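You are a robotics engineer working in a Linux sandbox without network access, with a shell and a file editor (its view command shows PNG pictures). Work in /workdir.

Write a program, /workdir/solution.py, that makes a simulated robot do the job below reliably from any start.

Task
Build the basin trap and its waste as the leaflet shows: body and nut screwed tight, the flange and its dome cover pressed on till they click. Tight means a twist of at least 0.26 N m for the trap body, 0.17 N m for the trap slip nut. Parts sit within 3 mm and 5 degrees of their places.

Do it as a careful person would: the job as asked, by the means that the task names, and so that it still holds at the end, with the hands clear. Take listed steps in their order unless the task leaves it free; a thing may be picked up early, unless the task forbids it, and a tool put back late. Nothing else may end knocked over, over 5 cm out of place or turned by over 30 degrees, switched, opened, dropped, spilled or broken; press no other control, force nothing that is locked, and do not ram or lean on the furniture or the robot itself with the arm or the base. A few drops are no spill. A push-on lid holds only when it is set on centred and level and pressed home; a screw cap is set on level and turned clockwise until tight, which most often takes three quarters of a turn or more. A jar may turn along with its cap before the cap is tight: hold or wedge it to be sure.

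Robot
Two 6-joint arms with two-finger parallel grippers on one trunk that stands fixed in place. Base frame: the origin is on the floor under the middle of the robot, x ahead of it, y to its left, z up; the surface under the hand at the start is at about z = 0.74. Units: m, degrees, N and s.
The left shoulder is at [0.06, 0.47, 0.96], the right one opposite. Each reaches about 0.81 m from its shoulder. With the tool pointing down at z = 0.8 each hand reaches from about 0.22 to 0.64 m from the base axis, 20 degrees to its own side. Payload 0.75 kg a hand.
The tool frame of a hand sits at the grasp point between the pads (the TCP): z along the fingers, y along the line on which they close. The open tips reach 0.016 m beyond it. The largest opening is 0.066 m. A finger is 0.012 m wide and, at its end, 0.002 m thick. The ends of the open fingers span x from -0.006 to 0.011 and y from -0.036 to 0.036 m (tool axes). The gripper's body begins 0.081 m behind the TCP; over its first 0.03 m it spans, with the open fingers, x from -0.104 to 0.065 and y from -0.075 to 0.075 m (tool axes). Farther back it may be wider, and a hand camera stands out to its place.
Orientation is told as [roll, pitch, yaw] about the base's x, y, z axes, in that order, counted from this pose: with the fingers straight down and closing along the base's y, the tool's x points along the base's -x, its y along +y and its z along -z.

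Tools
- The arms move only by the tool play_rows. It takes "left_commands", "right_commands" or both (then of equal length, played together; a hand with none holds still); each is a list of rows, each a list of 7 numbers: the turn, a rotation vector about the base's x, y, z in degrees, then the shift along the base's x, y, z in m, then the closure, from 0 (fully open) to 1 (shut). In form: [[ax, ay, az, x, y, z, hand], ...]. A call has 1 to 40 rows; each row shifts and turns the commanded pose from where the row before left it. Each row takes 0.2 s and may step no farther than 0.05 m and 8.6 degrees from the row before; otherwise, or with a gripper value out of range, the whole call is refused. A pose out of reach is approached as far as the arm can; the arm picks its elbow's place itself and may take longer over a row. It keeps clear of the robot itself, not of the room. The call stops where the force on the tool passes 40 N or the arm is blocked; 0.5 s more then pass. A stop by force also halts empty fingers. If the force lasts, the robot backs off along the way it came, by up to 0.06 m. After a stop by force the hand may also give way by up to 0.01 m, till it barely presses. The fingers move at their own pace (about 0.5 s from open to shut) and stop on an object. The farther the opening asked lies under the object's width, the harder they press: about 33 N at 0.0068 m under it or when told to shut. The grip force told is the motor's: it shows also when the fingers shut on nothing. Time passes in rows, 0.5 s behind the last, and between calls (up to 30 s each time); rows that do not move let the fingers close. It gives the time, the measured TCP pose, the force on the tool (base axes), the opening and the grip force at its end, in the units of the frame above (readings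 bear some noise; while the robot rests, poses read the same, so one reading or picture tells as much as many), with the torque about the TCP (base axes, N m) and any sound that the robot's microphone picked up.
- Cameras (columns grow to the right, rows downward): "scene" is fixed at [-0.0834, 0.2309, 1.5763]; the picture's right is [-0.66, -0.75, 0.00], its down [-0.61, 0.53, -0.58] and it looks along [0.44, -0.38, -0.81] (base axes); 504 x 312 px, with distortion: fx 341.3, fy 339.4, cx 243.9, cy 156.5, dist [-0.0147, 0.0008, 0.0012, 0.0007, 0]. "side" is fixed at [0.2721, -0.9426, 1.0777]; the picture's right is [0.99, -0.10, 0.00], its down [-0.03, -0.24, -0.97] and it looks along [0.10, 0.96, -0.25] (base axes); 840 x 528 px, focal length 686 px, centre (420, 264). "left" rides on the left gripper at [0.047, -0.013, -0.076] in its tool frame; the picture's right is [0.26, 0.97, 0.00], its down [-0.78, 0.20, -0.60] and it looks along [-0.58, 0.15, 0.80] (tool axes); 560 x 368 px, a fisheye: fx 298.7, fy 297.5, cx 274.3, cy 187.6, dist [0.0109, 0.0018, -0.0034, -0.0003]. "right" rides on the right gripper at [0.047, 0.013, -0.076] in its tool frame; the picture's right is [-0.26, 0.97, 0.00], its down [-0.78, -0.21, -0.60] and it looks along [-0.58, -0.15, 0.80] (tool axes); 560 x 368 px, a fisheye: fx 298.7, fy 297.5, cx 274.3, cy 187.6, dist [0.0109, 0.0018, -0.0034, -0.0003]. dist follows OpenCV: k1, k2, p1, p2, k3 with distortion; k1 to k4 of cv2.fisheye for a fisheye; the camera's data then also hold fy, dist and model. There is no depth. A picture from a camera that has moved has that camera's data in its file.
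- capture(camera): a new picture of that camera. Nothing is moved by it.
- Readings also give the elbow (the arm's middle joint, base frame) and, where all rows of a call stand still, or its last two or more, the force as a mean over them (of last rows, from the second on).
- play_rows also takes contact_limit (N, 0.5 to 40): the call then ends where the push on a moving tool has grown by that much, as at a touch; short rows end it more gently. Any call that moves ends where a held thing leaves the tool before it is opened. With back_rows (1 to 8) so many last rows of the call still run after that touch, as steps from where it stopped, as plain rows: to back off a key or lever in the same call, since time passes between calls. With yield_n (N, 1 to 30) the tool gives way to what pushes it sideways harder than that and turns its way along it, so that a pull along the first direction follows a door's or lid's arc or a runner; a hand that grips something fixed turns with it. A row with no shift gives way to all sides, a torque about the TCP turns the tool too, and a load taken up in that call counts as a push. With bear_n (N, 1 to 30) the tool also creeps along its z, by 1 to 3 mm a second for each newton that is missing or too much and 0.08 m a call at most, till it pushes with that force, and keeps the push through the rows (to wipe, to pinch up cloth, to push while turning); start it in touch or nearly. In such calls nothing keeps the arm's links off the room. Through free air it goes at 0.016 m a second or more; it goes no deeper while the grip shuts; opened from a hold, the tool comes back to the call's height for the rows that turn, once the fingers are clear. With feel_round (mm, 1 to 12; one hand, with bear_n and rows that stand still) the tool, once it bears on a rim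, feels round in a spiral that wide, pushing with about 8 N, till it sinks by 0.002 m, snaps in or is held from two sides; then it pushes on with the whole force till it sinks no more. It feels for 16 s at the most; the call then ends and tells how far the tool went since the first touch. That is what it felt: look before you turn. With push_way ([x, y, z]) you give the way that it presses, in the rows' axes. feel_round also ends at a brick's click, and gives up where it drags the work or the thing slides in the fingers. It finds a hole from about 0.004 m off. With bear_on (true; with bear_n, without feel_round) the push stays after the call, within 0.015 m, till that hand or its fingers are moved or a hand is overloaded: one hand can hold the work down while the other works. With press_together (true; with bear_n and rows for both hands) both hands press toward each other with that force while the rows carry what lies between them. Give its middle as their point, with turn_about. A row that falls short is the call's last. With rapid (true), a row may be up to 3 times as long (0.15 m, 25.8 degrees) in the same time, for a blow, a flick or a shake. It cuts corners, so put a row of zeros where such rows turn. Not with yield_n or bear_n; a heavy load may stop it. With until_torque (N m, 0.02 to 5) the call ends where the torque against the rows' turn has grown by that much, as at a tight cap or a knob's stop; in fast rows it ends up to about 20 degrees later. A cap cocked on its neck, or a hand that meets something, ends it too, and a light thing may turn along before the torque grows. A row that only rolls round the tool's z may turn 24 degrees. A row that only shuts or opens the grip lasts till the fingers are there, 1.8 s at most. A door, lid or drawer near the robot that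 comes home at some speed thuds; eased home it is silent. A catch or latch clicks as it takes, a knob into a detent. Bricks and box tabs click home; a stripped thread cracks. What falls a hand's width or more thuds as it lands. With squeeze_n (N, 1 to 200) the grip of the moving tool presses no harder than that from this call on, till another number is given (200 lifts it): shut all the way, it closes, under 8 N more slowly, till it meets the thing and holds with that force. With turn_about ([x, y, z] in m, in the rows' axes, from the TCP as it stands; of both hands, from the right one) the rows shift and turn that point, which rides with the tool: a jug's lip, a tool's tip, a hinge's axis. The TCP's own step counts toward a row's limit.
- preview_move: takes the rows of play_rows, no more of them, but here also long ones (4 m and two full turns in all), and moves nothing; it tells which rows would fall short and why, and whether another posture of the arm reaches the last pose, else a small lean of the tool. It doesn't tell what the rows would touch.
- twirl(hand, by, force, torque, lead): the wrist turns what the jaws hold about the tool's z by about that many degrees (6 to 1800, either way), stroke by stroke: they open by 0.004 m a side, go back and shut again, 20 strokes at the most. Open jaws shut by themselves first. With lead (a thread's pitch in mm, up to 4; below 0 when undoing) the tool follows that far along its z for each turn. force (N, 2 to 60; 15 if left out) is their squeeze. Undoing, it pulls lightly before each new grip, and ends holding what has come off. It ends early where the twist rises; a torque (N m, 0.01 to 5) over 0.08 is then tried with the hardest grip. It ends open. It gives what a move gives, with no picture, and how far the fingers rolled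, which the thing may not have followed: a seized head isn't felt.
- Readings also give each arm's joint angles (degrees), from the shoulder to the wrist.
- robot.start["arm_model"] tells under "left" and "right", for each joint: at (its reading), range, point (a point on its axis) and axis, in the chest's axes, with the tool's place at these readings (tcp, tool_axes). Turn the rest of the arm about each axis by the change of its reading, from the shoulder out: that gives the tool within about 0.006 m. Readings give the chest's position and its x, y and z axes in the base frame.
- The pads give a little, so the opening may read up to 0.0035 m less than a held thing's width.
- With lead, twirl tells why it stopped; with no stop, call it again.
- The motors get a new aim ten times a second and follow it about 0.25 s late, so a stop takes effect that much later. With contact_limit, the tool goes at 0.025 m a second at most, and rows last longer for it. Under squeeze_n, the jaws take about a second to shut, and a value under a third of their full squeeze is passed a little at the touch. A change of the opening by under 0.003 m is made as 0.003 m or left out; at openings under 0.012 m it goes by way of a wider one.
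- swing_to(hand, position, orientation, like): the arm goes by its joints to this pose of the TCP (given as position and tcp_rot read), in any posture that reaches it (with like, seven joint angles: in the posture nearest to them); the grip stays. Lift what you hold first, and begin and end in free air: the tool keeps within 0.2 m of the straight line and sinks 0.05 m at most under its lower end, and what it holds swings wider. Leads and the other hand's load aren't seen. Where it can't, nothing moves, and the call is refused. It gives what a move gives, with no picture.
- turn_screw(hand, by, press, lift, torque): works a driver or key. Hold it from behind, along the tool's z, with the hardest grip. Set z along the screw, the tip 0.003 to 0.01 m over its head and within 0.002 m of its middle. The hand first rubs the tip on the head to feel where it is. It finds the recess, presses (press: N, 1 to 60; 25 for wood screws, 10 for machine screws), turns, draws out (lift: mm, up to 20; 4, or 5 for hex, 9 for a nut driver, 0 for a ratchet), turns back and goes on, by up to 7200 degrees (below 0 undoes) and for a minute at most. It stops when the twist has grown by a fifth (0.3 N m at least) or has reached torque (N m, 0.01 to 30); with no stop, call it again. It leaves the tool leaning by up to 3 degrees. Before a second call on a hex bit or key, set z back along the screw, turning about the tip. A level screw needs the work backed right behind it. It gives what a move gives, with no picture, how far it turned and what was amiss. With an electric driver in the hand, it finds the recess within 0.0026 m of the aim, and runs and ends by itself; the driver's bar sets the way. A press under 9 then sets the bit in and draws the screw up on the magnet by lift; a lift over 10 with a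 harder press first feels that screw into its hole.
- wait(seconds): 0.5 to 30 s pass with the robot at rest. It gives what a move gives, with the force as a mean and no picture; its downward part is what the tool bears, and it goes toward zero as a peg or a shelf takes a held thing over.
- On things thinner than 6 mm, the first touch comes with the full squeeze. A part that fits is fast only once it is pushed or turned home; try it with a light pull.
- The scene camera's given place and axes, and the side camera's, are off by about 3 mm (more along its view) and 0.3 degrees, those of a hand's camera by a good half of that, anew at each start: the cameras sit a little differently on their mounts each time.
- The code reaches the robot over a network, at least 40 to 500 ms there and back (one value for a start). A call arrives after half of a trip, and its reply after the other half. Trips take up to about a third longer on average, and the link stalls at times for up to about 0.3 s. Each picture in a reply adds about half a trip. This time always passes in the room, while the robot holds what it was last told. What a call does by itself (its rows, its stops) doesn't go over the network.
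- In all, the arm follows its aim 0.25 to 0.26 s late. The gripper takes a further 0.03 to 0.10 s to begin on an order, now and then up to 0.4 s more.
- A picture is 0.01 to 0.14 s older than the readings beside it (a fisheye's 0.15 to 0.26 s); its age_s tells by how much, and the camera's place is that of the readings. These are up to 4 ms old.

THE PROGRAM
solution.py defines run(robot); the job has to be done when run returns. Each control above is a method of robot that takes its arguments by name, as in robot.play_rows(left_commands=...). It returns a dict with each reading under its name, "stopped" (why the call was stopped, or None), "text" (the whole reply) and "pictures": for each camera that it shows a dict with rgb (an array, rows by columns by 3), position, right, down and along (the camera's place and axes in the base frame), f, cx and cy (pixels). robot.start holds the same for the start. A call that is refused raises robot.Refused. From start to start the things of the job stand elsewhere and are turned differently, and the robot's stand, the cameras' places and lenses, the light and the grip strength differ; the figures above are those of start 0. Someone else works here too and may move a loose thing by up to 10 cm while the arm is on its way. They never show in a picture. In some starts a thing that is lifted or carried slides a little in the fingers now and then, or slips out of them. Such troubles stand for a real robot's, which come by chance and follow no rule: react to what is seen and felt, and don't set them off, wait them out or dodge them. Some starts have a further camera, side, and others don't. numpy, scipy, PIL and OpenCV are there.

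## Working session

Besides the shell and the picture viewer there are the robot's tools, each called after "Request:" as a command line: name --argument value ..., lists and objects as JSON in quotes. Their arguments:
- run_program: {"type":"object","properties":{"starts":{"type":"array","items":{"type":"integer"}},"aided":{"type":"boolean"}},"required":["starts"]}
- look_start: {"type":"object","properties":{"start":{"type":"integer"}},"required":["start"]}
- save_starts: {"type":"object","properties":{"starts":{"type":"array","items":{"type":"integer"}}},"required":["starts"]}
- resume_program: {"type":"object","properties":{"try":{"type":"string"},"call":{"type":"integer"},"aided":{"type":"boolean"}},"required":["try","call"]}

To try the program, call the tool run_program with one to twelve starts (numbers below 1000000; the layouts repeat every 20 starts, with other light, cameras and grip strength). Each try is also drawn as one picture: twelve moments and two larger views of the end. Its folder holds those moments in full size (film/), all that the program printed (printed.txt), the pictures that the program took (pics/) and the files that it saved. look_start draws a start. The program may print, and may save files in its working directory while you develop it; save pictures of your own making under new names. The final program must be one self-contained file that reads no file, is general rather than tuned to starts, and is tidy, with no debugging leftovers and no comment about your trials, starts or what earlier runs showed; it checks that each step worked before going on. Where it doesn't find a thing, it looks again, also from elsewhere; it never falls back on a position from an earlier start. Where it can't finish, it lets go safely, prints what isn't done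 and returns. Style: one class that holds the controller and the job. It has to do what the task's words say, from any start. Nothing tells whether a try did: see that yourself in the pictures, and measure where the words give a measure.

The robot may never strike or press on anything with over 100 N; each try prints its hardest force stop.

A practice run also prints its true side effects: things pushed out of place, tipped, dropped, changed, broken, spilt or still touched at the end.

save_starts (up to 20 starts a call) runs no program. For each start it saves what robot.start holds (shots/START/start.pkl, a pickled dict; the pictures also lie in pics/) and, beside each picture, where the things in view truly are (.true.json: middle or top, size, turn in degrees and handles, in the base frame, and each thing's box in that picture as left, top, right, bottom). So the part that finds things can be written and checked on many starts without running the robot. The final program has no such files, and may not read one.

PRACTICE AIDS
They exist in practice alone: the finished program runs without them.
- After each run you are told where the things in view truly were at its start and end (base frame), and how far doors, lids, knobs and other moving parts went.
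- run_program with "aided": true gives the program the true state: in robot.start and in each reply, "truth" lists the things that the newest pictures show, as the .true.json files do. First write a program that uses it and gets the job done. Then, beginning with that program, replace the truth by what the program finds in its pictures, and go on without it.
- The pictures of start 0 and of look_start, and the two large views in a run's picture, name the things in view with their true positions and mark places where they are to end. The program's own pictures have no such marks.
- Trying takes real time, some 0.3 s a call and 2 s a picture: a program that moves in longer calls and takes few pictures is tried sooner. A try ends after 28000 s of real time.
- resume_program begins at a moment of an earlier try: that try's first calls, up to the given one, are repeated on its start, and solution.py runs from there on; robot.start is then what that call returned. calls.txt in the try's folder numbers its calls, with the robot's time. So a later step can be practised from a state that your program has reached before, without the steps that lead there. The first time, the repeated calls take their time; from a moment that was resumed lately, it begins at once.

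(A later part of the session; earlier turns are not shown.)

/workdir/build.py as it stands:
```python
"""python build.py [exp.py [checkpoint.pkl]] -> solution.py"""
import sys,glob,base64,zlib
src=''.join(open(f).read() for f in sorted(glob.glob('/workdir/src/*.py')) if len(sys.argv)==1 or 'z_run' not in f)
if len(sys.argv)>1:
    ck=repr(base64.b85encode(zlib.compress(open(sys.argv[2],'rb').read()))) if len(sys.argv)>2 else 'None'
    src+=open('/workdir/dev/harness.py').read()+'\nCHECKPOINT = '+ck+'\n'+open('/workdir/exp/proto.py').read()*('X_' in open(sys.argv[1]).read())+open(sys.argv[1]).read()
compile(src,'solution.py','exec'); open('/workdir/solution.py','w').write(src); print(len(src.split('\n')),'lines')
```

```bash
cd /workdir && cat src/a_geometry.py src/b_pictures.py src/c_calibration.py
```

```text
"""Builds the basin trap and its waste in the order of the leaflet.

Lengths are in metres and angles in degrees unless a comment says otherwise. Poses are 4 x 4 matrices,
told from the middle of the work board's top. Each arm is calibrated against the outline of that board,
and each part is located by fitting its shape to the hand cameras' pictures.
"""
from collections import Counter
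from contextlib import suppress
from itertools import groupby, product
from types import SimpleNamespace

import cv2
import numpy as np
from scipy.linalg import block_diag
from scipy.spatial import cKDTree
from scipy.spatial.transform import Rotation

MM = 0.001
X, Y, Z = np.eye(3)
HANDS = ("left", "right")


# ------------------------------------------------------------------ poses

def unit(v):
    return v / (np.linalg.norm(v, axis=-1, keepdims=True) + 1e-12)


def turn(vector):
    """Rotation matrix of a rotation vector."""
    return cv2.Rodrigues(np.radians(np.array(vector, float)))[0]


def turn_of(matrix):
    """Rotation vector of a rotation matrix."""
    return np.degrees(Rotation.from_matrix(matrix[:3, :3]).as_rotvec())


def turn_onto(a, b):
    """The smallest rotation that takes direction a to direction b."""
    axis = np.cross(a, b)
    return turn(unit(axis if axis.any() else np.cross(a, [0.6, 0.8, 0.0])) * angle(a, b))


def angle(a, b):
    return float(np.degrees(np.arccos(np.clip(unit(a) @ unit(b), -1, 1))))


def bearing(v):
    return float(np.degrees(np.arctan2(v[1], v[0])))


def wrap(degrees):
    return (degrees + 180) % 360 - 180


def pose(position=(0, 0, 0), rotation=np.eye(3)):
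    matrix = np.eye(4)
    matrix[:3, :3], matrix[:3, 3] = rotation, position
    return matrix


def inverse(matrix):
    return pose(-matrix[:3, 3] @ matrix[:3, :3], matrix[:3, :3].T)


def carry(matrix, points):
    """Points of a frame, told in the frame's parent."""
    return np.asarray(points) @ matrix[:3, :3].T + matrix[:3, 3]


def shifted(matrix, shift):
    return pose(matrix[:3, 3] + shift, matrix[:3, :3])


def turned(matrix, rotation, centre):
    return pose(centre + rotation @ (matrix[:3, 3] - centre), rotation @ matrix[:3, :3])


def nudged(matrix, step):
    """The pose moved by six numbers: a shift, then a turn about its origin."""
    return pose(matrix[:3, 3] + step[:3], turn(step[3:]) @ matrix[:3, :3])


def step_between(a, b):
    return np.r_[b[:3, 3] - a[:3, 3], turn_of(b[:3, :3] @ a[:3, :3].T)]


def slopes(function, x, steps):
    """Value and numeric Jacobian of a function."""
    value = function(x)
    return value, np.stack([(function(x + d) - value) / d.sum() for d in np.diag(steps)], -1)


# ------------------------------------------------------------------ arm kinematics

SHOULDER = {"left": np.array([0.06, 0.47, 0.96]), "right": np.array([0.06, -0.47, 0.96])}
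MIRROR = {"left": -1, "right": 1}
UPPER_ARM, FOREARM, HAND_LENGTH = np.array([0.06, 0.0, 0.3]), 0.3, 0.1997
JOINT_LOW = np.array([-175, -104, 20, -172, -102, -172])
JOINT_HIGH = np.array([175, 68, 175, 172, 123, 172])
# Within this many degrees of straight, rows may flip the wrist over.
STRAIGHT_WRIST = 10
STIFFNESS = np.array([170, 255, 400, 58, 123, 15])  # N m per radian
FINGERS_DOWN = np.diag([-1.0, 1.0, -1.0])
WRIST_TO_TOOL = np.array([[0.0, 0, 1], [0, 1, 0], [-1, 0, 0]])


def forearm_axes(hand, q):
    return turn(Z * MIRROR[hand] * q[0]) @ turn(Y * (q[1] + q[2] - 90))


def elbow_at(hand, q):
    return SHOULDER[hand] + turn(Z * MIRROR[hand] * q[0]) @ turn(Y * q[1]) @ UPPER_ARM


def forward(hand, q):
    """Tool pose at the joint angles q."""
    side, forearm = MIRROR[hand], forearm_axes(hand, q)
    wrist = forearm @ turn(X * side * q[3]) @ turn(Y * q[4]) @ turn(X * side * q[5])
    position = elbow_at(hand, q) + forearm[:, 0] * FOREARM + wrist[:, 0] * HAND_LENGTH
    return pose(position, wrist @ WRIST_TO_TOOL)


def backward(hand, tool, near):
    """Joint angles for a tool pose, with the wrist nearest to that of near; None if too far."""
    side, upper = MIRROR[hand], np.linalg.norm(UPPER_ARM)
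    wrist = tool[:3, 3] - tool[:3, 2] * HAND_LENGTH - SHOULDER[hand]
    span = np.linalg.norm(wrist)
    if not 0.1 < span < upper + FOREARM:
        return None
    raised = np.arccos((upper**2 + span**2 - FOREARM**2) / (2 * upper * span))
    bent = np.arccos((span**2 - upper**2 - FOREARM**2) / (2 * upper * FOREARM))
    crank = np.arctan2(UPPER_ARM[0], UPPER_ARM[2])
    arm = np.degrees([side * np.arctan2(wrist[1], wrist[0]),
                      np.arccos(wrist[2] / span) - raised - crank, bent + crank])
    m = forearm_axes(hand, arm).T @ tool[:3, :3] @ WRIST_TO_TOOL.T
    options = [np.r_[arm, np.degrees([side * np.arctan2(s * m[1, 0], -s * m[2, 0]),
                                      s * np.arccos(np.clip(m[0, 0], -1, 1)),
                                      side * np.arctan2(s * m[0, 1], s * m[0, 2])])]
               for s in (1, -1)]
    return min(options, key=lambda q: np.abs(q - near)[3:5].sum())


def allowed(q):
    return (JOINT_LOW < q).all() and (q < JOINT_HIGH).all() and abs(q[4]) > STRAIGHT_WRIST


def tool_axes(heading, lean=0.0, roll=0.0):
    """Fingers down, leaning out toward a heading, rolled anticlockwise as seen from above."""
    return turn(Z * heading) @ turn(-Y * lean) @ turn(Z * roll) @ FINGERS_DOWN


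def jacobian(hand, q):
    """How the tool shifts and turns for one degree of each joint."""
    tool = forward(hand, q)
    return slopes(lambda at: step_between(tool, forward(hand, at)), q, [0.01] * 6)[1]


def sharpened(hand, q, tool):
    """Joint readings, made to agree with the finer reading of the tool's pose."""
    weights = np.array([2000] * 3 + [2.5] * 3)
    slope = jacobian(hand, q) * weights[:, None]
    return q + np.linalg.solve(slope.T @ slope + np.eye(6), slope.T @ (step_between(forward(hand, q), tool) * weights))


def strain_for(hand, q, force):
    """How far the motors must aim past q for the tool to push with a force."""
    return np.degrees(np.degrees(jacobian(hand, q)[:3]).T @ force / STIFFNESS)


def leverage(hand, q):
    """How hard the arm's weight bears on each joint, against a usual working posture."""
    tool = forward(hand, q)
    places = [elbow_at(hand, q), tool[:3, 3] - tool[:3, 2] * HAND_LENGTH, tool[:3, 3]]
    out = (places - SHOULDER[hand]) @ turn(Z * MIRROR[hand] * q[0])[:, 0]
    return np.array([1, out.sum() / 1.1, (out - out[0]).sum() / 0.6, 1, 1, 1])


# ------------------------------------------------------------------ pictures

def bulge(lens, theta):
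    """The fisheye's stretch at an angle (in radians) from its axis."""
    return np.polyval([*lens.dist[::-1], 1], theta**2)


def project(shot, points):
    """Pixels at which a shot shows the points."""
    seen = (points - shot.camera[:3, 3]) @ shot.camera[:3, :3]
    off = np.hypot(seen[..., 0], seen[..., 1]) + 1e-12
    theta = np.arctan2(off, seen[..., 2])
    stretch = theta * bulge(shot.lens, np.minimum(theta, 1.4)) / off
    return seen[..., :2] * stretch[..., None] * shot.lens.focus + shot.lens.centre


def rays(lens, pixels):
    """Directions of pixels in the camera's axes."""
    flat = (pixels - lens.centre) / lens.focus
    theta = off = np.linalg.norm(flat, axis=-1, keepdims=True) + 1e-12
    for _ in range(4):
        theta = off / bulge(lens, theta)
    return np.concatenate([flat * np.sin(theta) / off, np.cos(theta)], -1)


def on_level(camera, directions, height=0.0):
    """Where rays of a camera meet a level plane."""
    ways = directions @ camera[:3, :3].T
    return camera[:3, 3] + ways * (height - camera[2, 3]) / np.minimum(ways[..., 2:], -1e-3)


def sample(image, pixels):
    """Values of an image at a table of pixels; zero outside it."""
    return cv2.remap(image, pixels.astype(np.float32), None, cv2.INTER_LINEAR)


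def peak(rows):
    """Place and height of the highest value of each row."""
    at = np.clip(rows.argmax(1), 1, rows.shape[1] - 2)
    before, top, after = (rows[np.arange(len(rows)), at + k] for k in (-1, 0, 1))
    return at + np.clip(0.5 * (before - after) / (before - 2 * top + after - 1e-9), -1, 1), top


def is_teal(image):
    red, green, blue = np.moveaxis(image, -1, 0)
    return (green - red > 0.15 * green + 2) & (green > 35) & (abs(blue - green) < 0.28 * green)


def is_wood(image):
    red, green, blue = np.moveaxis(image, -1, 0)
    return (red > green - 8) & (red - blue > 0.12 * red + 2) & (red > 60)


def board_outline(shot):
    """Rays to the line where the board's teal meets its white rim, and to one pixel outside it."""
    teal = cv2.morphologyEx(is_teal(shot.image).astype(np.uint8), cv2.MORPH_OPEN, np.ones((3, 3)))
    contours = cv2.findContours(teal, cv2.RETR_EXTERNAL, cv2.CHAIN_APPROX_NONE)[0]
    contours = [c[:, 0].astype(float) for c in contours if cv2.contourArea(c) > 400]
    if not contours:
        return np.zeros((2, 0, 3))
    pixels = np.vstack(contours)[::5]
    along = unit(np.vstack([np.roll(c, -6, 0) - np.roll(c, 6, 0) for c in contours]))[::5]
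    outward = along[:, ::-1] * [-1, 1]
    reach = np.linalg.norm(on_level(shot.camera, rays(shot.lens, pixels)) - shot.camera[:3, 3], axis=1)
    past_rim = np.outer(shot.lens.focus[0] / reach, [0.012, 0.018, 0.024])
    beyond = sample(shot.image, pixels[:, None] + past_rim[..., None] * outward[:, None])
    red = sample(shot.image, pixels[:, None] + np.arange(-4, 4.1, 0.5)[:, None] * outward[:, None])[..., 0]
    at, rise = peak(red[:, 2:] - red[:, :-2])
    pixels += (at / 2 - 3.5)[:, None] * outward
    good = (rise > 12) & is_wood(beyond).any(1) & (red.min(1) > 0)
    return rays(shot.lens, np.stack([pixels, pixels + outward])[:, good])


# ------------------------------------------------------------------ calibration

BOARD_HALF, BOARD_CORNER, BOARD_RIM = np.array([0.156, 0.2615]), 0.009, 0.004
# Heights of the table and of the rails on which the rings lie.
TABLE, RAILS = -0.008, 0.007

# An arm's errors: six joint zeros, the shift and tilt of its base, the shift and turn of its
# camera, and the pixels by which that camera's blur moves the board's outline.
ERROR_SPREAD = np.r_[3, 0.7, 0.7, 2.5, 2.5, 2.5, 0.04, 0.04, 0.008, 0.4, 0.4, [2 * MM] * 3, [0.3] * 3, 0.4]
JOINT_PLAY = np.full(6, 0.05)


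def base_pose(hand, errors):
    return turned(pose(errors[6:9]), turn([*errors[9:11], 0]), SHOULDER[hand] + errors[6:9])


def true_tool(hand, errors, q):
    return base_pose(hand, errors) @ forward(hand, q + errors[:6])


def true_camera(arm, errors, q):
    return true_tool(arm.name, errors, q) @ nudged(arm.mount, errors[11:17])


def beyond_board(points):
    """Signed distance of points from the board's teal area, seen from above."""
    out = np.abs(points[..., :2]) - BOARD_HALF + BOARD_CORNER
    return np.linalg.norm(np.maximum(out, 0), axis=-1) + np.minimum(out.max(-1), 0) - BOARD_CORNER


def outline_misfit(arm, shot, errors, play):
    """Pixels by which a shot's outline misses the board, and their slopes for the errors."""
    shot.camera = true_camera(arm, errors, shot.q + play)
    shot.tool = true_tool(arm.name, errors, shot.q + play)
    on, outside = on_level(shot.camera, shot.outline)
    pixel = np.maximum(abs(beyond_board(outside) - beyond_board(on)), 0.7 * MM * shot.camera[2, 3] / 0.3)
    miss, by_camera = slopes(lambda step: beyond_board(on_level(nudged(shot.camera, step), shot.outline[0])) / pixel,
                             np.zeros(6), [1e-5] * 3 + [1e-3] * 3)
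    by_errors = slopes(lambda e: step_between(shot.camera, true_camera(arm, e, shot.q + play)),
                       errors, ERROR_SPREAD * 1e-3)[1]
    return miss + errors[17], by_camera @ by_errors + np.eye(18)[17]


def calibrate(arm, shots, tolerances):
    """Refine the arm's errors from shots of the board; return the share of the outline that fits."""
    size = len(ERROR_SPREAD)
    prior = block_diag(arm.knowledge, *[np.diag(JOINT_PLAY**-2.0)] * len(shots))
    change = np.zeros(len(prior))
    for tolerance in tolerances:
        normal, pull, misses = prior.copy(), prior @ change, []
        for index, shot in enumerate(shots):
            own = np.r_[:size, size + 6 * index:size + 6 * index + 6]
            miss, slope = outline_misfit(arm, shot, arm.errors + change[:size], change[own[size:]])
            slope = np.c_[slope, slope[:, :6]]
            weight = 0.3 / tolerance**2 / (1 + (miss / tolerance / 2)**2)**2
            normal[np.ix_(own, own)] += slope.T * weight @ slope
            pull[own] += slope.T * weight @ miss
            misses.extend(miss)
        change -= np.linalg.solve(normal, pull)
    arm.errors = arm.errors + change[:size]
    arm.knowledge = np.linalg.inv(np.linalg.inv(normal)[:size, :size])
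    for shot, play in zip(shots, change[size:].reshape(-1, 6)):
        outline_misfit(arm, shot, arm.errors, play)
    return np.sum(np.abs(misses) < 1) / max(len(misses), 100)


def board_middle(shots):
    """Rough middle of the board, from where the shots show teal."""
    grid = np.stack(np.meshgrid(np.arange(0, 0.9, 0.01), np.arange(-0.6, 0.6, 0.01), [0.0]), -1)[:, :, 0]
    votes = np.zeros(grid.shape[:2], np.float32)
    for shot in shots:
        seen = sample(shot.image, project(shot, grid))
        votes += 1.0 * is_teal(seen) - is_wood(seen)
    fit = cv2.boxFilter(np.sign(votes), -1, tuple(int(200 * half) for half in BOARD_HALF))
    return grid[np.unravel_index(fit.argmax(), fit.shape)]
```

```bash
cd /workdir && cat src/d_shapes.py src/g_recipes.py src/z_run.py
```

```text
# ------------------------------------------------------------------ shapes

def lathe(tubes, rims=(), frame=np.eye(4)):
    """A round piece, given in mm: tubes as (bore, radius, foot, top), visible rims as (radius, height)."""
    return SimpleNamespace(tubes=np.array(tubes) * MM, rims=np.reshape(rims, (-1, 2)) * MM, frame=frame)


# Each part's frame lies in the middle of its foot, with z up as the part is built in.
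SHAPES = {
    "bowl": [lathe([(0, 28.2, 0, 4), (21.1, 28.2, 4, 36.5), (21.1, 24.5, 36.5, 50)],
                   [(21.1, 50), (24.6, 49.9), (28.1, 36.5), (27.9, 0.7)])],
    "seal": [lathe([(24.7, 28.6, 0, 4)], [(24.9, 3.8), (28.5, 3.4), (24.8, 0.5), (28.3, 0.4)])],
    "body": [lathe([(24.7, 29.2, 0, 15), (17.6, 25.9, 15, 64), (17.6, 23.3, 64, 67), (17.6, 20.3, 67, 82)],
                   [(17.6, 81.9), (20.5, 81.9), (20, 68.3), (29.1, 15), (29.2, 0.3), (24.7, 0)]),
             lathe([(14.5, 17.9, 18, 39), (15.2, 21.6, 39, 55.5)], [(21.1, 39), (20.4, 55.4), (15.2, 55.6)],
                   pose([0, 0, 0.042], turn(Y * 90)))],
    "pipe": [lathe([(13.7, 16, 0, 105)], [(13.7, 105), (16, 105), (13.7, 0), (16, 0)])],
    "washer": [lathe([(16.2, 19.3, 0, 3.5), (16.2, 20, 3.5, 7)], [(16.1, 7), (20.1, 6.8), (16.2, 0.3), (19, 0.2)])],
    "ring": [lathe([(16.3, 20.3, 0, 3)], [(16.3, 3), (20.3, 2.8), (16.3, 0), (20.3, 0.2)])],
    "nut": [lathe([(21, 25.5, 0, 21), (16.4, 24.4, 21, 24)], [(16.4, 24), (24.2, 24), (25.5, 0), (21, 0)])],
    "flange": [lathe([(16.3, 18.8, 0, 20), (10.3, 17, 16.5, 22), (13.8, 20, 18, 43), (15.9, 29.2, 43, 46)],
                     [(28.4, 45.9), (16, 46), (13.8, 43.2), (29, 43.2), (13.8, 22), (10.3, 22), (10.3, 16.5),
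                      (20.2, 18.3), (18.8, 0), (16.3, 0)])],
    "basket": [lathe([(0, 13, 0, 2), (11.6, 13, 2, 14), (0, 5.8, 2, 38)],
                     [(13, 0.6), (13, 14), (11.6, 14), (5.5, 38.1)])],
    "dome": [lathe([(0, 25.9, 0, 8.3), (0, 20, 8.3, 12), (0, 10, 12, 15)], [(25.9, 8.3), (25.8, 0)])],
    "nest": [lathe([(29.5, 37, 0, 9)], [(29.5, 9), (37, 9), (37, 0)])],
    "stub": [lathe([(0, 22, 0, 10)], [(22, 10), (22, 0)])],
    "peg": [lathe([(0, 12, 0, 18)], [(12, 18), (12, 0)])],
    "long rails": [lathe([(0, 3.5, -32, 32)], frame=pose([0, y, 0.0035], turn(Y * 90))) for y in (-0.0145, 0.0145)],
    "short rails": [lathe([(0, 3.5, -24, 24)], frame=pose([0, y, 0.0035], turn(Y * 90))) for y in (-0.0105, 0.0105)],
}


def circle(count):
    turns = np.linspace(0, 2 * np.pi, count, endpoint=False)
    return np.column_stack([np.cos(turns), np.sin(turns), 0 * turns])


def pieces(parts):
    """Each round piece of some parts, with its pose."""
    return [(piece, part.pose @ piece.frame) for part in parts for piece in part.pieces]


def edges_of(part, eye, spacing):
    """Points on a part's rims and on the sides of its walls as seen from an eye, and their ways along."""
    points, ways = [], []
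    for piece, frame in pieces([part]):
        own_points, own_ways = [], []
        for radius, height in piece.rims:
            spokes = circle(int(6.3 * radius / spacing) + 4)
            own_points.append(spokes * radius + Z * height)
            own_ways.append(np.cross(Z, spokes))
        toward = carry(inverse(frame), eye) * [1, 1, 0]
        for _, radius, foot, top in piece.tubes:
            share = min(radius / np.linalg.norm(toward), 1)
            heights = np.arange(foot + spacing / 2, top - spacing / 2, spacing / np.sqrt(1.05 - share**2))
            for side in (-1, 1):
                spoke = share * unit(toward) + side * np.sqrt(1 - share**2) * np.cross(Z, unit(toward))
                own_points.append(spoke * radius + np.outer(heights, Z))
                own_ways.append(np.outer(heights * 0 + 1, Z))
        points.append(carry(frame, np.vstack(own_points)))
        ways.append(np.vstack(own_ways) @ frame[:3, :3].T)
    return np.vstack(points), np.vstack(ways)


def hidden(points, eye, parts, skin=0.7 * MM):
    """Which points these parts hide from an eye."""
    result = np.zeros(len(points), bool)
    for piece, frame in pieces(parts):
        start = carry(inverse(frame), points)
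        way = carry(inverse(frame), eye) - start + 1e-9
        bore, radius, foot, top = piece.tubes.T[..., None]
        ends = np.clip(np.sort([(foot + skin / 2 - start[:, 2]) / way[:, 2],
                                (top - skin / 2 - start[:, 2]) / way[:, 2]], 0), 0, 1)
        nearest = np.clip(-np.sum(start[:, :2] * way[:, :2], 1) / np.sum(way[:, :2]**2, 1), *ends)
        off = np.linalg.norm(start[:, :2] + np.array([*ends, nearest])[..., None] * way[:, :2], axis=-1)
        result |= ((ends[1] > ends[0]) & (off[2] < radius - skin) & (off.max(0) > bore + skin)).any(0)
    return result


def distance_to(points, parts):
    """Signed distance of points from the nearest of some parts, their bores counted as filled."""
    result = np.full(len(points), 1.0)
    for piece, frame in pieces(parts):
        local = carry(inverse(frame), points)
        _, radius, foot, top = piece.tubes.T[..., None]
        out = np.hypot(local[:, 0], local[:, 1]) - radius
        over = np.maximum(foot - local[:, 2], local[:, 2] - top)
        apart = np.hypot(np.maximum(out, 0), np.maximum(over, 0)) + np.minimum(np.maximum(out, over), 0)
        result = np.minimum(result, apart.min(0))
    return result


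def solid(points, part):
    """Which points, told in a part's own frame, lie in its walls."""
    result = np.zeros(len(points), bool)
    for piece in part.pieces:
        x, y, z = carry(inverse(piece.frame), points).T
        bore, radius, foot, top = piece.tubes.T[..., None]
        result |= ((np.hypot(x, y) > bore) & (np.hypot(x, y) < radius) & (z > foot) & (z < top)).any(0)
    return result


def new_part(name, place=np.eye(4), shape=None):
    """A part's record: its pose, its round pieces, points all over its outside and how it is handled."""
    shape = shape or SHAPES[name]
    skin = np.vstack([carry(piece.frame, circle(16) * radius + Z * height)
                      for piece in shape for _, radius, foot, top in piece.tubes
                      for height in np.linspace(foot, top, int((top - foot) / 0.02) + 2)])
    return SimpleNamespace(name=name, pose=place, pieces=shape, skin=skin, height=skin[:, 2].max(),
                           how=RECIPES.get(name, STACK_GRIP))


def joined(parts):
    """Several parts taken as one, in the frame of the first."""
    first = parts[0]
    return new_part(first.name, first.pose, [
        SimpleNamespace(tubes=piece.tubes, rims=piece.rims, frame=inverse(first.pose) @ frame)
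        for piece, frame in pieces(parts)])


def move_along(parts, place):
    """Give the first of some parts a new pose, and take the others with it."""
    change = place @ np.linalg.inv(parts[0].pose)
    for part in parts:
        part.pose = change @ part.pose


def middle_of(part):
    return carry(part.pose, Z * part.height / 2)


def highest_foot(part):
    """Height of the highest point of a part's foot."""
    return part.pose[2, 3] + part.pieces[0].tubes[0, 1] * np.hypot(*part.pose[:2, 2])


def floor_under(points):
    """Height of the board or table under points."""
    return np.where(beyond_board(points) < 0.006, 0.0, TABLE)


def off_leaflet(points, leaflet):
    """Signed distance of points from the leaflet and its stand; the frame lies at its foot."""
    x, y, z = carry(inverse(leaflet), points).T
    return np.max([0.5 * (z - TABLE) - 0.866 * x, abs(y) - 0.215, z - 0.26], 0)


def off_platform(points):
    """Signed distance of points in the robot's frame from the slab that bears its arms."""
    return np.maximum(points[:, 0] - 0.215, points[:, 2] - 0.835)


# ------------------------------------------------------------------ the gripper

# Cuts through a finger, in mm: z, from x, to x, and how far its inner and outer faces lie outside the gap.
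FINGER = np.array([(16, -3, 10, 0, 2), (0, -8, 12, 1, 11), (-20, -17, 16, 2.5, 22), (-35, -23, 19, 3.5, 27),
                   (-45, -27, 25, 4, 29), (-52, -27, 26, 4.5, 29), (-72, -21, 17, 5, 28)]) * MM
# Its rail, motor, wrist and two cameras, as boxes between two corners.
HOUSING = np.array([[(-26, -77, -98), (18, 77, -72)], [(-42, -22, -135), (12, 22, -84)],
                    [(-42, -28, -215), (25, 28, -135)], [(-118, -32, -139), (-58, 32, -95)],
                    [(16, -24, -92), (65, 24, -70)]]) * MM


def finger_cuts(gap, side):
    """Corners of the cuts through one finger."""
    return np.stack([np.column_stack([FINGER[:, x], side * (gap / 2 + FINGER[:, y]), FINGER[:, 0]])
                     for x, y in ((1, 3), (2, 3), (2, 4), (1, 4))], 1)


def finger_mask(shot, tool, gap):
    """The pixels of a shot that a hand's fingers cover."""
    mask = np.zeros(shot.image.shape[:2], np.uint8)
    for side in (-1, 1):
        cuts = finger_cuts(gap, side)
        cuts = np.linspace(cuts, np.roll(cuts, 1, 1), 6).swapaxes(0, 1).reshape(len(cuts), -1, 3)
        pixels = project(shot, carry(tool, cuts)).astype(np.int32)
        for pair in zip(pixels, pixels[1:]):
            cv2.fillConvexPoly(mask, cv2.convexHull(np.vstack(pair)), 1)
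    return mask


def hand_cloud():
    """Points all over the shut hand, and for each the side to which it goes as the hand opens."""
    points, sides = [], []
    for side in (-1, 1):
        cuts = finger_cuts(0, side)
        cuts = np.linspace(cuts, np.roll(cuts, 1, 1), 3, endpoint=False)
        points.append(np.linspace(cuts[:, :-1], cuts[:, 1:], 3, endpoint=False).reshape(-1, 3))
        sides += [side] * len(points[-1])
    for low, high in HOUSING:
        grid = np.stack(np.meshgrid(*[np.linspace(a, b, int((b - a) / 0.025) + 2) for a, b in zip(low, high)]), -1)
        points.append(grid[((grid == low) | (grid == high)).any(-1)])
        sides += [0] * len(points[-1])
    return np.vstack(points), np.outer(sides, Y)


HAND_POINTS, HAND_SIDES = hand_cloud()
# Away from the fingertips the hand's shape is known less well, so it keeps more room there.
HAND_MARGIN = np.clip(-0.1 * HAND_POINTS[:, 2], 0, 0.008)


def hand_points(tool, gap):
    return carry(tool, HAND_POINTS + HAND_SIDES * gap / 2)


# ------------------------------------------------------------------ how each part is handled

def recipe(onto, squeeze, slant, *millimetres):
    names = ("grip", "depth", "width", "meets", "freed", "seat")
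    return SimpleNamespace(onto=onto, squeeze=squeeze, slant=slant, **dict(zip(names, np.array(millimetres) * MM)))


# In the leaflet's order: the part that it goes onto, the squeeze (N), the most that the hand may
# slant against its axis; in mm the height of the grip on it, how far the tips reach past that and
# its width there; then the height of its foot where it meets the stack, is let go and is home.
RECIPES = {
    "bowl": recipe(None, 200, 40, 28, 8, 56.4, 0, 0, 0),
    "seal": recipe("bowl", 15, 10, 2, 2.5, 3.9, 51, 51.5, 36),
    "body": recipe("bowl", 200, 0, 76, 6, 40.6, 50, 48.5, 40),
    "pipe": recipe("body", 25, 30, 92, 6, 32, 122, 67, 66),
    "washer": recipe("pipe", 15, 20, 5, 2, 3.8, 171, 168, 122),
    "ring": recipe("pipe", 12, 20, 1.5, 3, 40.6, 171, 160, 129),
    "nut": recipe("pipe", 200, 20, 14, 6, 51, 150, 142, 112),
    "flange": recipe("pipe", 25, 20, 44.5, 7.5, 58.4, 171, 157, 155),
    "basket": recipe("flange", 15, 30, 31, 5, 11.6, 201, 180, 177),
    "dome": recipe("basket", 20, 20, 4.5, 3.5, 51.8, 215, 208.5, 207),
}
# A stack that has fallen over is taken by the body's collar, where it is about balanced.
STACK_GRIP = recipe(None, 200, 120, 50, 8, 58.4)
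# Where their usual grip is out of reach, these are moved by a lower one.
LOW_GRIPS = {"body": [recipe(None, 200, 0, 8, 6, 58.4)], "pipe": [recipe(None, 25, 0, at, 6, 32) for at in (45, 13)],
             "nut": [recipe(None, 25, 0, 6, 5, 51)], "flange": [recipe(None, 25, 0, 10, 6, 37.6)],
             "stack": [recipe(None, 200, 0, 26, 8, 56.4)]}
# The soft rings are pinched by their wall, at this radius, so that they stay round.
WALL = {"seal": 26.6 * MM, "washer": 18.1 * MM}
# The twist (N m) at which a thread is tight, and the threads' pitch.
TIGHT, PITCH = {"body": 0.26, "nut": 0.17}, 3 * MM
CLICKING = ("flange", "dome")
# The opening with which the fingertips push a part home.
PUSH_GAP = {"seal": 51.5 * MM, "pipe": 27.5 * MM, "washer": 34.5 * MM, "ring": 34.5 * MM,
            "flange": 44 * MM, "basket": 0.0, "dome": 0.0}
FULL_GAP, TIP, PAD_MIDDLE = 66 * MM, 16 * MM, 3.5 * MM


def slanted(around, slant):
    """Axes of a tool that comes down a part's axis, slanted about the line on which it closes."""
    return turn(Z * around) @ turn(Y * slant) @ FINGERS_DOWN


def grasp(part, around, slant=0, side=0):
    """The tool's pose in a part's frame. A threaded part is held on the axis of the wrist."""
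    axes = slanted(around, slant)
    held_at = [0 if part.name in TIGHT else PAD_MIDDLE, side * WALL.get(part.name, 0), TIP - part.how.depth]
    return pose(Z * part.how.grip - axes @ held_at, axes)


def opening_for(part):
    return min(part.how.width + (9 if part.name in WALL else 16) * MM, FULL_GAP)


def grips(arm, part):
    """Whether the fingers stand as far apart as they do on this part; they and their pads give."""
    return 0.88 * part.how.width - 2.5 * MM < arm.gap < part.how.width + (1 if part.name in WALL else 3) * MM


def wrist_room(arm):
    """How much farther the wrist can turn clockwise."""
    return 160 - MIRROR[arm.name] * arm.q[5]


def backed(tool, distance):
    return shifted(tool, -tool[:3, 2] * distance)


def off_floor(tool):
    """The tool's pose, raised by a little if its fingertips would reach into what lies flat under a thin part."""
    tips = carry(tool, FINGER[0, [[1, 3, 0], [2, 3, 0]]])
    return shifted(tool, Z * np.clip(np.max(floor_under(tips) - tips[:, 2]), 0, 0.003))


def all_round(point, rotation=np.eye(3)):
    """A pose at a point, turned every way about the vertical."""
    return [pose(point, turn(Z * yaw) @ rotation) for yaw in range(0, 360, 15)]


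def run(robot):
    builder = TrapBuilder(robot)
    builder.build()
    builder.report()
```

```bash
cd /workdir && cat src/f_finding.py src/n_planning.py
```

```text
# ------------------------------------------------------------------ finding things on the table

GREY, BLACK, RED, BLUE, YELLOW, WOOD, CHROME = range(7)
HUES = {"seal": BLACK, "washer": RED, "ring": BLUE, "basket": YELLOW, "flange": CHROME, "dome": CHROME}
# How far a part's axis is tipped when it lies on its side.
LYING = {"bowl": 90, "body": 94, "pipe": 90, "nut": 90, "flange": 78, "basket": 100, "stack": 92}
# How far the body is tipped toward its spout when that props it up by the foot, bears it alone,
# or props it up by the neck.
PROPPED = (38, 90, 152)
COMPACT = ("flange", "dome", "basket")
SEARCH_ORDER = ("washer", "ring", "body", "bowl", "nut", "pipe", "basket", "seal", "flange", "dome")
CELL = 0.004
FIELD = np.stack(np.meshgrid(np.arange(-0.28, 0.34, CELL), np.arange(-0.54, 0.54, CELL),
                             np.arange(0.002, 0.116, CELL), indexing="ij"), -1)


def tints(image):
    """Red and blue against green, and brightness, all as logarithms."""
    red, green, blue = np.moveaxis(np.log(image + 8), -1, 0)
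    return np.stack([red - green, blue - green, green], -1)


def white_balance(shots):
    """What tints a camera gives to a middle grey, judged by the board and the table."""
    spots = FIELD[::3, ::3, 0]
    colours = np.vstack([sample(shot.image, project(shot, spots)) for shot in shots])
    out = np.vstack([beyond_board(spots)] * len(shots))
    teal = np.median(tints(colours[is_teal(colours) & (out < 0)]), 0)
    wood = np.median(tints(colours[is_wood(colours) & (out > 0.01) & (out < 0.12)]), 0)
    return (teal + wood) / 2 + [0.11, 0.12, 0]


def hues_of(shot):
    """How much each pixel looks like each hue, from 0 to 1."""
    red, blue, light = np.moveaxis(tints(shot.image) - shot.balance, -1, 0)

    def above(value, limit, width):
        return np.clip(0.5 + (value - limit) / width, 0, 1)

    plain = above(red, -0.2, 0.1) * above(-red, -0.3, 0.1)
    pale = plain * above(blue, -0.17, 0.08) * above(-blue, -0.2, 0.1)
    black = above(-light, 0.55, 0.4) * above(-abs(red), -0.3, 0.1)
    busy = cv2.GaussianBlur(abs(light - cv2.GaussianBlur(light, (0, 0), 3)), (0, 0), 2)
    chrome = np.maximum(above(busy, 0.045, 0.06) * above(red, -0.2, 0.15), pale) * (1 - black)
    return np.stack([pale, black, above(red - abs(blue), 0.3, 0.3), above(blue, 0.2, 0.15), above(-blue, 0.7, 0.3),
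                     plain * above(-blue, 0.17, 0.08), chrome], -1).astype(np.float32)


def hues_at(points, shots):
    """The mean hues that the shots show at a table of points."""
    sums = np.zeros((*points.shape[:2], CHROME + 2), np.float32)
    for shot in shots:
        hues = np.dstack([hues_of(shot), np.ones_like(shot.free)]) * shot.free[..., None]
        for first in range(0, len(points), 20):
            sums[first:first + 20] += sample(hues, project(shot, points[first:first + 20]))
    return sums[..., :-1] / (sums[..., -1:] + 0.3)


def find_leaflet(shots):
    """Pose of the middle of the leaflet's foot: paper lies inside its outline, wood before and beside it."""
    slope = np.array([0.5, 0, 0.866])
    rims = [(Y * y, slope, -X) for y in np.linspace(-0.2, 0.2, 9)]
    rims += [(side * 0.21 * Y + slope * up, -side * Y, side * Y) for side in (-1, 1) for up in (0.01, 0.03, 0.06)]
    paper, bare = (np.array([rim[0] + TABLE * Z + reach * rim[way] for rim in rims for reach in (0.005, 0.02)])
                   for way in (1, 2))
    rng, best = np.random.default_rng(0), np.array([0.22, 0, 0])
    for scale in (1, 0.3, 0.1):
        tries = best + scale * rng.uniform(-1, 1, (1000, 3)) * [0.07, 0.25, 14]
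        poses = [pose([x, y, 0], turn(Z * yaw)) for x, y, yaw in tries]
        grey = hues_at(np.array([carry(place, np.vstack([paper, bare])) for place in poses]), shots)[..., GREY]
        choice = np.argmax(grey[:, :len(paper)].mean(1) - grey[:, len(paper):].mean(1))
        best = tries[choice]
    return poses[choice]


def rested(part, rotation):
    """The pose in which a part so turned rests on the level zero, with its middle over the origin."""
    middle = rotation[:, 2] * part.height / 2
    return pose([-middle[0], -middle[1], -(part.skin @ rotation[2]).min()], rotation)


def stances(part):
    """The poses in which a part may stand, on its foot or on its head, lean or lie."""
    spouted = len(part.pieces) > 1
    yaws = [turn(Z * yaw) for yaw in range(0, 360, 15)]
    rotations = yaws[:1] + [turn(X * 180)] * (part.name in ("bowl", "nut", "flange"))
    if spouted:
        rotations = [yaw @ turn(Y * tip) for tip in (0, *PROPPED, 180) for yaw in yaws]
    if part.name in LYING:
        tips = [LYING[part.name], -LYING[part.name]][:1 + spouted]
        rotations += [yaw @ turn(X * tip) for tip in tips for yaw in yaws]
    if part.name in COMPACT:
        rotations += [yaw @ turn(X * 16) for yaw in yaws[::3]]
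    poses = [rested(part, rotation) for rotation in rotations]
    return poses + [shifted(poses[0], Z * RAILS)] * int(part.height < 0.01)


def hull_of(shots, leaflet):
    """The hues that all shots agree on in each cell over the table, and where a thing may lie."""
    points = FIELD + Z * floor_under(FIELD)[..., None]
    hull = hues_at(points.reshape(len(points), -1, 3), shots).reshape(*points.shape[:3], -1)**2
    ground = points[:, :, 0]
    top = (hull[:, :, 0, WOOD] > 0.4) | (beyond_board(ground) < 0.02)
    labels = cv2.connectedComponents(cv2.erode(top.astype(np.uint8), np.ones((3, 3))))[1]
    table = labels == np.median(labels[beyond_board(ground) < 0])
    outline = cv2.convexHull(cv2.findNonZero(table.astype(np.uint8)))
    table = cv2.erode(cv2.fillConvexPoly(np.zeros(table.shape, np.uint8), outline, 1), np.ones((9, 9))) > 0
    views = sum(sample(shot.free, project(shot, ground)) * (np.linalg.norm(ground - shot.camera[:3, 3], axis=-1) < 0.6)
                for shot in shots)
    seen = views > (beyond_board(ground) > 0.06)
    return hull, table & seen & (off_leaflet(ground.reshape(-1, 3), leaflet).reshape(table.shape) > 0.01)


def filling(part):
    """Points in a part's walls, and points a little outside it, in its own frame."""
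    cloud = np.random.default_rng(0).uniform(part.skin.min(0) - 0.01, part.skin.max(0) + 0.01, (6000, 3))
    depth = distance_to(cloud, [new_part(part.name, shape=part.pieces)])
    return cloud[solid(cloud, part)][:120], cloud[(depth > 0.004) & (depth < 0.009)][:120]


def guess_by_shape(part, filled, vacant):
    """The likeliest poses of a part: its hue fills it there, and ends round it."""
    cells = np.argwhere(vacant & (cv2.dilate(filled[..., 1:8].max(-1), np.ones((7, 7))) > 0.25))
    strides, values, poses = np.array([filled[0].size, filled.shape[2], 1]), filled.ravel(), stances(part)
    scores, fillings = np.zeros((len(poses), len(cells))), filling(part)
    for row, place in zip(scores, poses):
        for points, weight in zip(fillings, (1, -0.6)):
            steps = np.rint((carry(place, points) - FIELD[0, 0, 0] * Z) / CELL).astype(int)
            steps = steps[(steps[:, 2] >= 0) & (steps[:, 2] < filled.shape[2])]
            row += weight * values.take((cells @ strides[:2])[:, None] + steps @ strides, mode="clip").mean(1)
    found, marks = [], np.array([place[:3, :3] @ [0.5 * (len(part.pieces) > 1), 0, 1] for place in poses])
    spots = FIELD[cells[:, 0], cells[:, 1], 0] * [1, 1, 0]
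    while len(found) < 18 and scores.max(initial=0) > 0.06:
        row, cell = np.unravel_index(scores.argmax(), scores.shape)
        found.append(shifted(poses[row], spots[cell] + Z * floor_under(spots[cell])))
        near = np.linalg.norm(spots - spots[cell], axis=1) < (0.035 if part.height > 0.01 else 0.01)
        scores[np.ix_(np.linalg.norm(marks - marks[row], axis=1) < 0.6, near)] = -1
        scores[abs(marks[:, 2] - marks[row, 2]) < 0.5] -= 0.05 * near
    return found


def guess_by_spot(part, filled, vacant):
    """Every stance of a part at each of the spots where its hue is thickest. Chrome may show
    its outline only, so rings are filled in, and then lines are wiped out."""
    layer = filled[..., 1:int(part.height / CELL)].mean(-1)
    radius = part.pieces[0].tubes[:, 1].max() / CELL
    for operation, size in ((cv2.MORPH_CLOSE, 1.4), (cv2.MORPH_OPEN, 1.2)):
        disc = cv2.getStructuringElement(cv2.MORPH_ELLIPSE, (int(size * radius) | 1,) * 2)
        layer = cv2.morphologyEx(layer, operation, disc)
    blur = 0.65 * part.pieces[0].tubes[0, 1] / CELL
    heap = cv2.GaussianBlur(layer, (0, 0), blur) - cv2.GaussianBlur(layer, (0, 0), 2.5 * blur)
    peaks = vacant & (heap == cv2.dilate(heap, np.ones((7, 7))))
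    peaks &= heap > 0.2 * heap[peaks].max(initial=0.01)
    spots = FIELD[:, :, 0][peaks][np.argsort(-heap[peaks])[:5]] * [1, 1, 0]
    return [shifted(place, spot + Z * floor_under(spot)) for spot in spots for place in stances(part)]


def sliding(part, shift, twist):
    """Freedom to slide about on the table and to turn there."""
    round_and_upright = len(part.pieces) == 1 and abs(part.pose[2, 2]) > 0.999
    return play_of(part, [shift, shift, 0], [0, 0, 0 if round_and_upright else twist])


def tumbling(part, shift, tip):
    """Freedom to shift and to tip any way."""
    return play_of(part, [shift] * 3, [tip, tip, tip * (len(part.pieces) > 1)], part.pose[:3, :3])


def rests(part):
    """How a nearly upright part may rest where it is: level on the board, the rails or the table,
    or leaning over the board's edge."""
    middle, radius = middle_of(part) * [1, 1, 0], part.pieces[0].tubes[0, 1]
    out, outward = slopes(beyond_board, middle, [MM] * 3)
    out, level = out - BOARD_RIM, turn_onto(part.pose[:3, 2], Z) @ part.pose[:3, :3]
    foot_out = out - part.height / 8
    lean = np.degrees(np.arcsin(-TABLE / (radius + np.clip(foot_out, 0, radius))))
    options = [(out < 0.004, level, 0), (out < 0 and part.height < 0.01, level, RAILS),
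               (out > radius - 0.006, level, TABLE),
               (-0.006 < foot_out < radius + 0.006, turn(np.cross(Z, outward) * lean) @ level, TABLE)]
    return [shifted(rested(part, rotation), middle + Z * height) for possible, rotation, height in options if possible]


def come_to_rest(part, shots, others):
    """Fit a loose part freely, then as it may rest there, which is likelier; return the best fit's worth."""
    seek(part, shots, others, tumbling(part, 2, 8), 12)
    propped = part.name == "body" and abs(angle(part.pose[:3, 2], Z) - PROPPED[0]) < 17
    if propped:
        find_spout(part, shots, others)
    polish([(part, tumbling(part, 2, 5))], shots, others)
    upright = angle(part.pose[:3, 2], Z) < 45 and not propped
    trials = [(agreement(part, shots, others) - upright * (0.12 if part.name == "dome" else 0.05), part.pose)]
    for part.pose in rests(part) * upright:
        seek(part, shots, others, sliding(part, 6, 3), 14)
        polish([(part, play_of(part, [2, 2, 0.5], [0, 0, 3 * (part.name == "body")]))], shots, others)
        trials.append((agreement(part, shots, others), part.pose))
    worth, part.pose = max(trials, key=lambda trial: trial[0])
    return worth


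def nearest_shots(shots, point, count=6):
    """The nearest of the shots that have a point in view."""
    showing = [shot for shot in shots if sample(shot.free, project(shot, point[None, None])).any()]
    return sorted(showing, key=lambda shot: np.linalg.norm(shot.camera[:3, 3] - point))[:count]


def agreement(part, shots, others):
    """How much better the part's edges lie on seen edges than they would by chance."""
    return seek(part, shots, others, sliding(part, 0.01, 0.01), 8)


def find_spout(body, shots, others):
    """Turn the body about its axis to where its spout is seen best."""
    start, trials = body.pose, []
    for yaw in range(0, 360, 15):
        body.pose = start @ pose(rotation=turn(Z * yaw))
        score = seek(body, shots, others, play_of(body, [1, 1, 3], [0, 0, 9], start[:3, :3]), 14)
        trials.append((score + 0.01 * (yaw == 0), body.pose))
    body.pose = pose(start[:3, 3], max(trials, key=lambda trial: trial[0])[1][:3, :3])


def is_seen(part, shots, others):
    """Whether the shots show a part's edges, and its colour if it has one, where it is thought to be."""
    hue, shares = HUES.get(part.name, CHROME), []
    points = carry(part.pose, filling(part)[0])
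    for shot in shots * (hue != CHROME):
        pixels = project(shot, points[None])
        shown = (sample(shot.free, pixels)[0] > 0) & ~hidden(points, shot.camera[:3, 3], others)
        shares.extend(sample(hues_of(shot), pixels)[0, shown, hue])
    return agreement(part, shots, others) > 0.05 and (len(shares) < 10 or np.mean(shares) > 0.25)


def find_part(part, guesses, shots, filled, others, leaflet):
    """Fit a part from some guessed poses and leave it at the best; return what that fit is worth."""
    trials, results = [], [(0.0, part.pose)]
    for part.pose in guesses:
        near = nearest_shots(shots, middle_of(part))
        trials.append((seek(part, near, others, sliding(part, 10, 14), 16), part.pose, near))
    for _, part.pose, near in sorted(trials, key=lambda trial: -trial[0])[:7]:
        seek(part, near, others, tumbling(part, 4, 14), 12)
        worth, inside = come_to_rest(part, near, others), carry(part.pose, filling(part)[0])
        cells = np.rint((inside - FIELD[0, 0, 0] - np.outer(floor_under(inside), Z)) / CELL).astype(int)
        hue = filled[tuple(np.clip(cells, 0, np.array(filled.shape) - 1).T)].mean()
        overlap = np.mean(np.minimum(distance_to(inside, others), off_leaflet(inside, leaflet)) < -2 * MM)
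        stray = max(beyond_board(middle_of(part)) - 0.1, 0)
        worth += 0.1 * hue + 0.02 * max(part.pose[2, 2], -0.5) - 0.5 * overlap - 0.3 * stray
        results.append((worth * (1 if len(near) > 1 else 0.7), part.pose))
    worth, part.pose = max(results, key=lambda result: result[0])
    return worth

    # -------------------------------------------------------------- finding the way

    def other(self, arm):
        return self.arms[arm is self.arms[0]]

    def shoulder(self, arm):
        return carry(base_pose(arm.name, arm.errors), SHOULDER[arm.name])

    def parts_but(self, *but):
        return [part for part in self.parts.values() if not any(part is one for one in but)]

    def cloud(self, arm, q, gap):
        """Points on a hand and its forearm, and the room that each of them needs."""
        tool = self.tool(arm, q)
        elbow = carry(base_pose(arm.name, arm.errors), elbow_at(arm.name, q))
        forearm = np.linspace(elbow, carry(tool, -Z * HAND_LENGTH), 8)
        return np.vstack([hand_points(tool, gap), forearm]), np.r_[HAND_MARGIN, [0.045] * 8]

    def room(self, points, *but):
        """Distance of points from the table and all that lies on it."""
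        centre = points.mean(0)
        span = np.linalg.norm(points - centre, axis=1).max() + 0.12
        near = [part for part in self.parts_but(*but) + self.fixtures
                if np.linalg.norm(part.pose[:3, 3] - centre) < span]
        return np.min([points[:, 2] - floor_under(points) - self.unknown_height,
                       off_leaflet(points, self.leaflet), distance_to(points, near)], 0)

    def margins(self, arm, q, gap, but=(), load=False):
        """The room that each point of a hand, and of its load, has to spare at these joint angles."""
        points, needs = self.cloud(arm, q, gap)
        if load:
            points = np.vstack([points, carry(self.tool(arm, q) @ arm.hold, arm.held.skin)])
            needs = np.r_[needs, np.zeros(len(arm.held.skin))]
        other = self.other(arm)
        theirs, their_needs = self.cloud(other, other.q, other.gap)
        apart, index = cKDTree(theirs).query(points, distance_upper_bound=0.12)
        apart -= np.r_[their_needs, 0][index] + 0.004
        own = off_platform(carry(inverse(base_pose(arm.name, arm.errors)), points))
        return np.min([self.room(points, arm.held, *but), apart, own], 0) - needs

    def clearance(self, arm, q):
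        return self.margins(arm, q, arm.gap, load=bool(arm.held)).min()

    def way_up(self, arm, q, rise, back=0.0):
        """Joint angles that raise the tool and back it off, drawing it in as far as the arm's length asks."""
        tool = shifted(backed(self.tool(arm, q), back), Z * rise)
        wrist = carry(tool, -Z * HAND_LENGTH) - self.shoulder(arm)
        excess = np.linalg.norm(wrist[:2]) - np.sqrt(max(0.598**2 - wrist[2]**2, 0))
        return self.line(arm, q, shifted(tool, -unit(wrist * [1, 1, 0]) * max(excess, 0)), 0.03) if rise + back else []

    def route(self, arm, goal, detours=0, ample=-1.0):
        """The lowest clear path to joint angles that has ample room between rising and sinking: direct,
        by way of home or by one of some random detours. None if there is none."""
        least = min(self.clearance(arm, arm.q), self.clearance(arm, goal))
        need = min(0.015, 0.7 * least - MM, least - MM) - 0.003 * (detours > 0)
        level = self.tool(arm, goal)[2, 3] - self.tool(arm)[2, 3]
        rises = [(0, 0)] + [(rise + max(level, 0), rise + max(-level, 0)) for rise in (0, 0.04, 0.09, 0.15, 0.22)]
        ends = [(self.way_up(arm, arm.q, first, back), self.way_up(arm, goal, last, back))
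                for back in (0, 0.06) for first, last in rises]
        asides = filter(allowed, [end + self.chance.normal(0, 15, 6) for end in [arm.q, goal] * detours])
        for via, (out, into) in product([[], [HOME], *([aside] for aside in asides)], ends):
            if out is None or into is None:
                continue
            stops = [[arm.q, *out][-1], *via, [goal, *into][-1]]
            over = sum((self.between(arm, a, b) for a, b in zip(stops, stops[1:])), [])
            path = out + over + [goal, *into][::-1][1:]
            halfway = [(a + b) / 2 for a, b in zip([arm.q, *path], path)]
            checks = [(q, ample) for q in stops + over if ample > need] + [(q, need) for q in path + halfway]
            if all(self.clearance(arm, q) > room for q, room in checks):
                return path
        return None

    def travel(self, arm, goal):
        """Go to joint angles round whatever is in the way, swinging by the joints through a straight wrist."""
        if np.abs(goal - arm.q).max() < 1:
            return
        ample = min(0.028, np.linalg.norm((self.tool(arm, goal) - self.tool(arm))[:2, 3]) / 3 - 0.01)
        path = self.route(arm, goal, 0, ample) or self.route(arm, goal) or self.route(arm, goal, 40)
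        if path is None:
            raise Setback("found no clear way for the %s hand" % arm.name)
        for bend, stretch in groupby((q for q in path if abs(q[4]) > STRAIGHT_WRIST), lambda q: np.sign(q[4])):
            stretch = list(stretch)
            if bend != np.sign(arm.q[4]):
                self.swing(arm, stretch[0])
            self.steer(arm, stretch)

    def strain(self, q):
        """How awkward a posture is: near a straight elbow or wrist, or a joint's limit."""
        spare = np.minimum(q - JOINT_LOW, JOINT_HIGH - q).min()
        wrist = max(30 - abs(q[4]), 0) + 10 * (q[4] < 0) + (abs(q[3]) + abs(q[5])) / 40
        return max(50 - q[2], 0) + max(12 - spare, 0) + wrist

    def easiest(self, arm, options, gap, rise=0.0, but=(), wound=False):
        """Of some (cost, tool pose), the one that is least awkward and least crowded, with room
        to back off, open and rise; None if none is clear. Wound, the wrist can turn far clockwise.
        A part lies in the fingers a little otherwise than planned, so a loaded hand makes do with less room."""
        ranked, best, least = [], None, (-4 if arm.held else -1) * MM
        for cost, tool in options:
            q = self.joints(arm, tool, HOME)
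            near = q is not None and [q, *(self.joints(arm, there, q) for there in
                                           (backed(tool, 0.03), shifted(tool, Z * rise)))]
            if near and all(at is not None for at in near):
                cost += max(map(self.strain, near)) + wound * (MIRROR[arm.name] * q[5] + 160) / 4
                ranked.append(SimpleNamespace(cost=cost, arm=arm, tool=tool, near=near))
        for option in sorted(ranked, key=lambda option: option.cost):
            if best and best.cost < option.cost + 0.5 * best.crowding:
                break
            margins = np.concatenate([self.margins(arm, *state, but) for state in zip(option.near, (gap, FULL_GAP))])
            option.crowding = 300 * np.linalg.norm(np.maximum(0.008 - margins, 0))
            option.cost += option.crowding + 3000 * max(0.002 - margins.min(), 0)
            if margins.min() > least and (best is None or option.cost < best.cost):
                best = option
        return best

    def viewpoint(self, arm, target, distance, lean, heading, either_way=False):
        """Joint angles from which a hand sees a point, as nearly as may be from that far, at that
        lean and along that heading; None if it can't see the point at all."""
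        options, own = [], bearing(target - self.shoulder(arm))
        sight = arm.mount[:3, :3] @ unit(np.array([0, -0.27, 1]))
        for swing, tip, scale in product(range(-90, 91, 15), (-15, 0, 15, 30, 45, 60), (1, 1.2, 1.5, 1.9)):
            axes = tool_axes(own + swing, tip)
            q = self.joints(arm, pose(target - axes @ (arm.mount[:3, 3] + sight * distance * scale), axes), HOME)
            if q is not None:
                askew = abs(wrap(2 * (own + swing - heading)) / 2 if either_way else wrap(own + swing - heading))
                options.append((40 * scale + abs(tip - lean) / 2 + askew / 3 + self.strain(q) / 4, q))
        others = [part for part in self.parts.values() if distance_to(target[None], [part])[0] > 0.02]
        for _, q in sorted(options, key=lambda option: option[0])[:120]:
            eye = true_camera(arm, arm.errors, q)[:3, 3]
            if not hidden(target[None], eye, others)[0] and self.clearance(arm, q) > 0.018 and self.route(arm, q):
                return q
        return None

    def park(self, arm):
        """Send a hand home. Over many rows, or at a stop, the motors' aim strays from what is known of it."""
        self.travel(arm, HOME)
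        if arm.rows > 100:
            self.swing(arm, HOME)

    def park_both(self):
        """Send both hands home, first the one that has a clear way."""
        for arm in sorted(self.arms, key=lambda arm: self.route(arm, HOME) is None):
            self.park(arm)
```

```bash
cd /workdir && python build.py && python dev/lint.py && md5sum solution.py && cp solution.py /workdir/src_070/final_solution.txt && grep -nE "open\(|pickle|truth|TRUTH|imwrite|print\(" solution.py
```

```text
2173 lines
unused def run
unused def __init__
undefined set()
unknown self. set()
long []
0981146f9dcc5065b1734708a526a6cf  solution.py
2154:                print("Setback:", setback)
2164:        print("Done:", ", ".join(name + notes.get(name, "") for name in self.done))
2166:            print("Not done:", ", ".join(name for name in RECIPES if name not in self.done))
```

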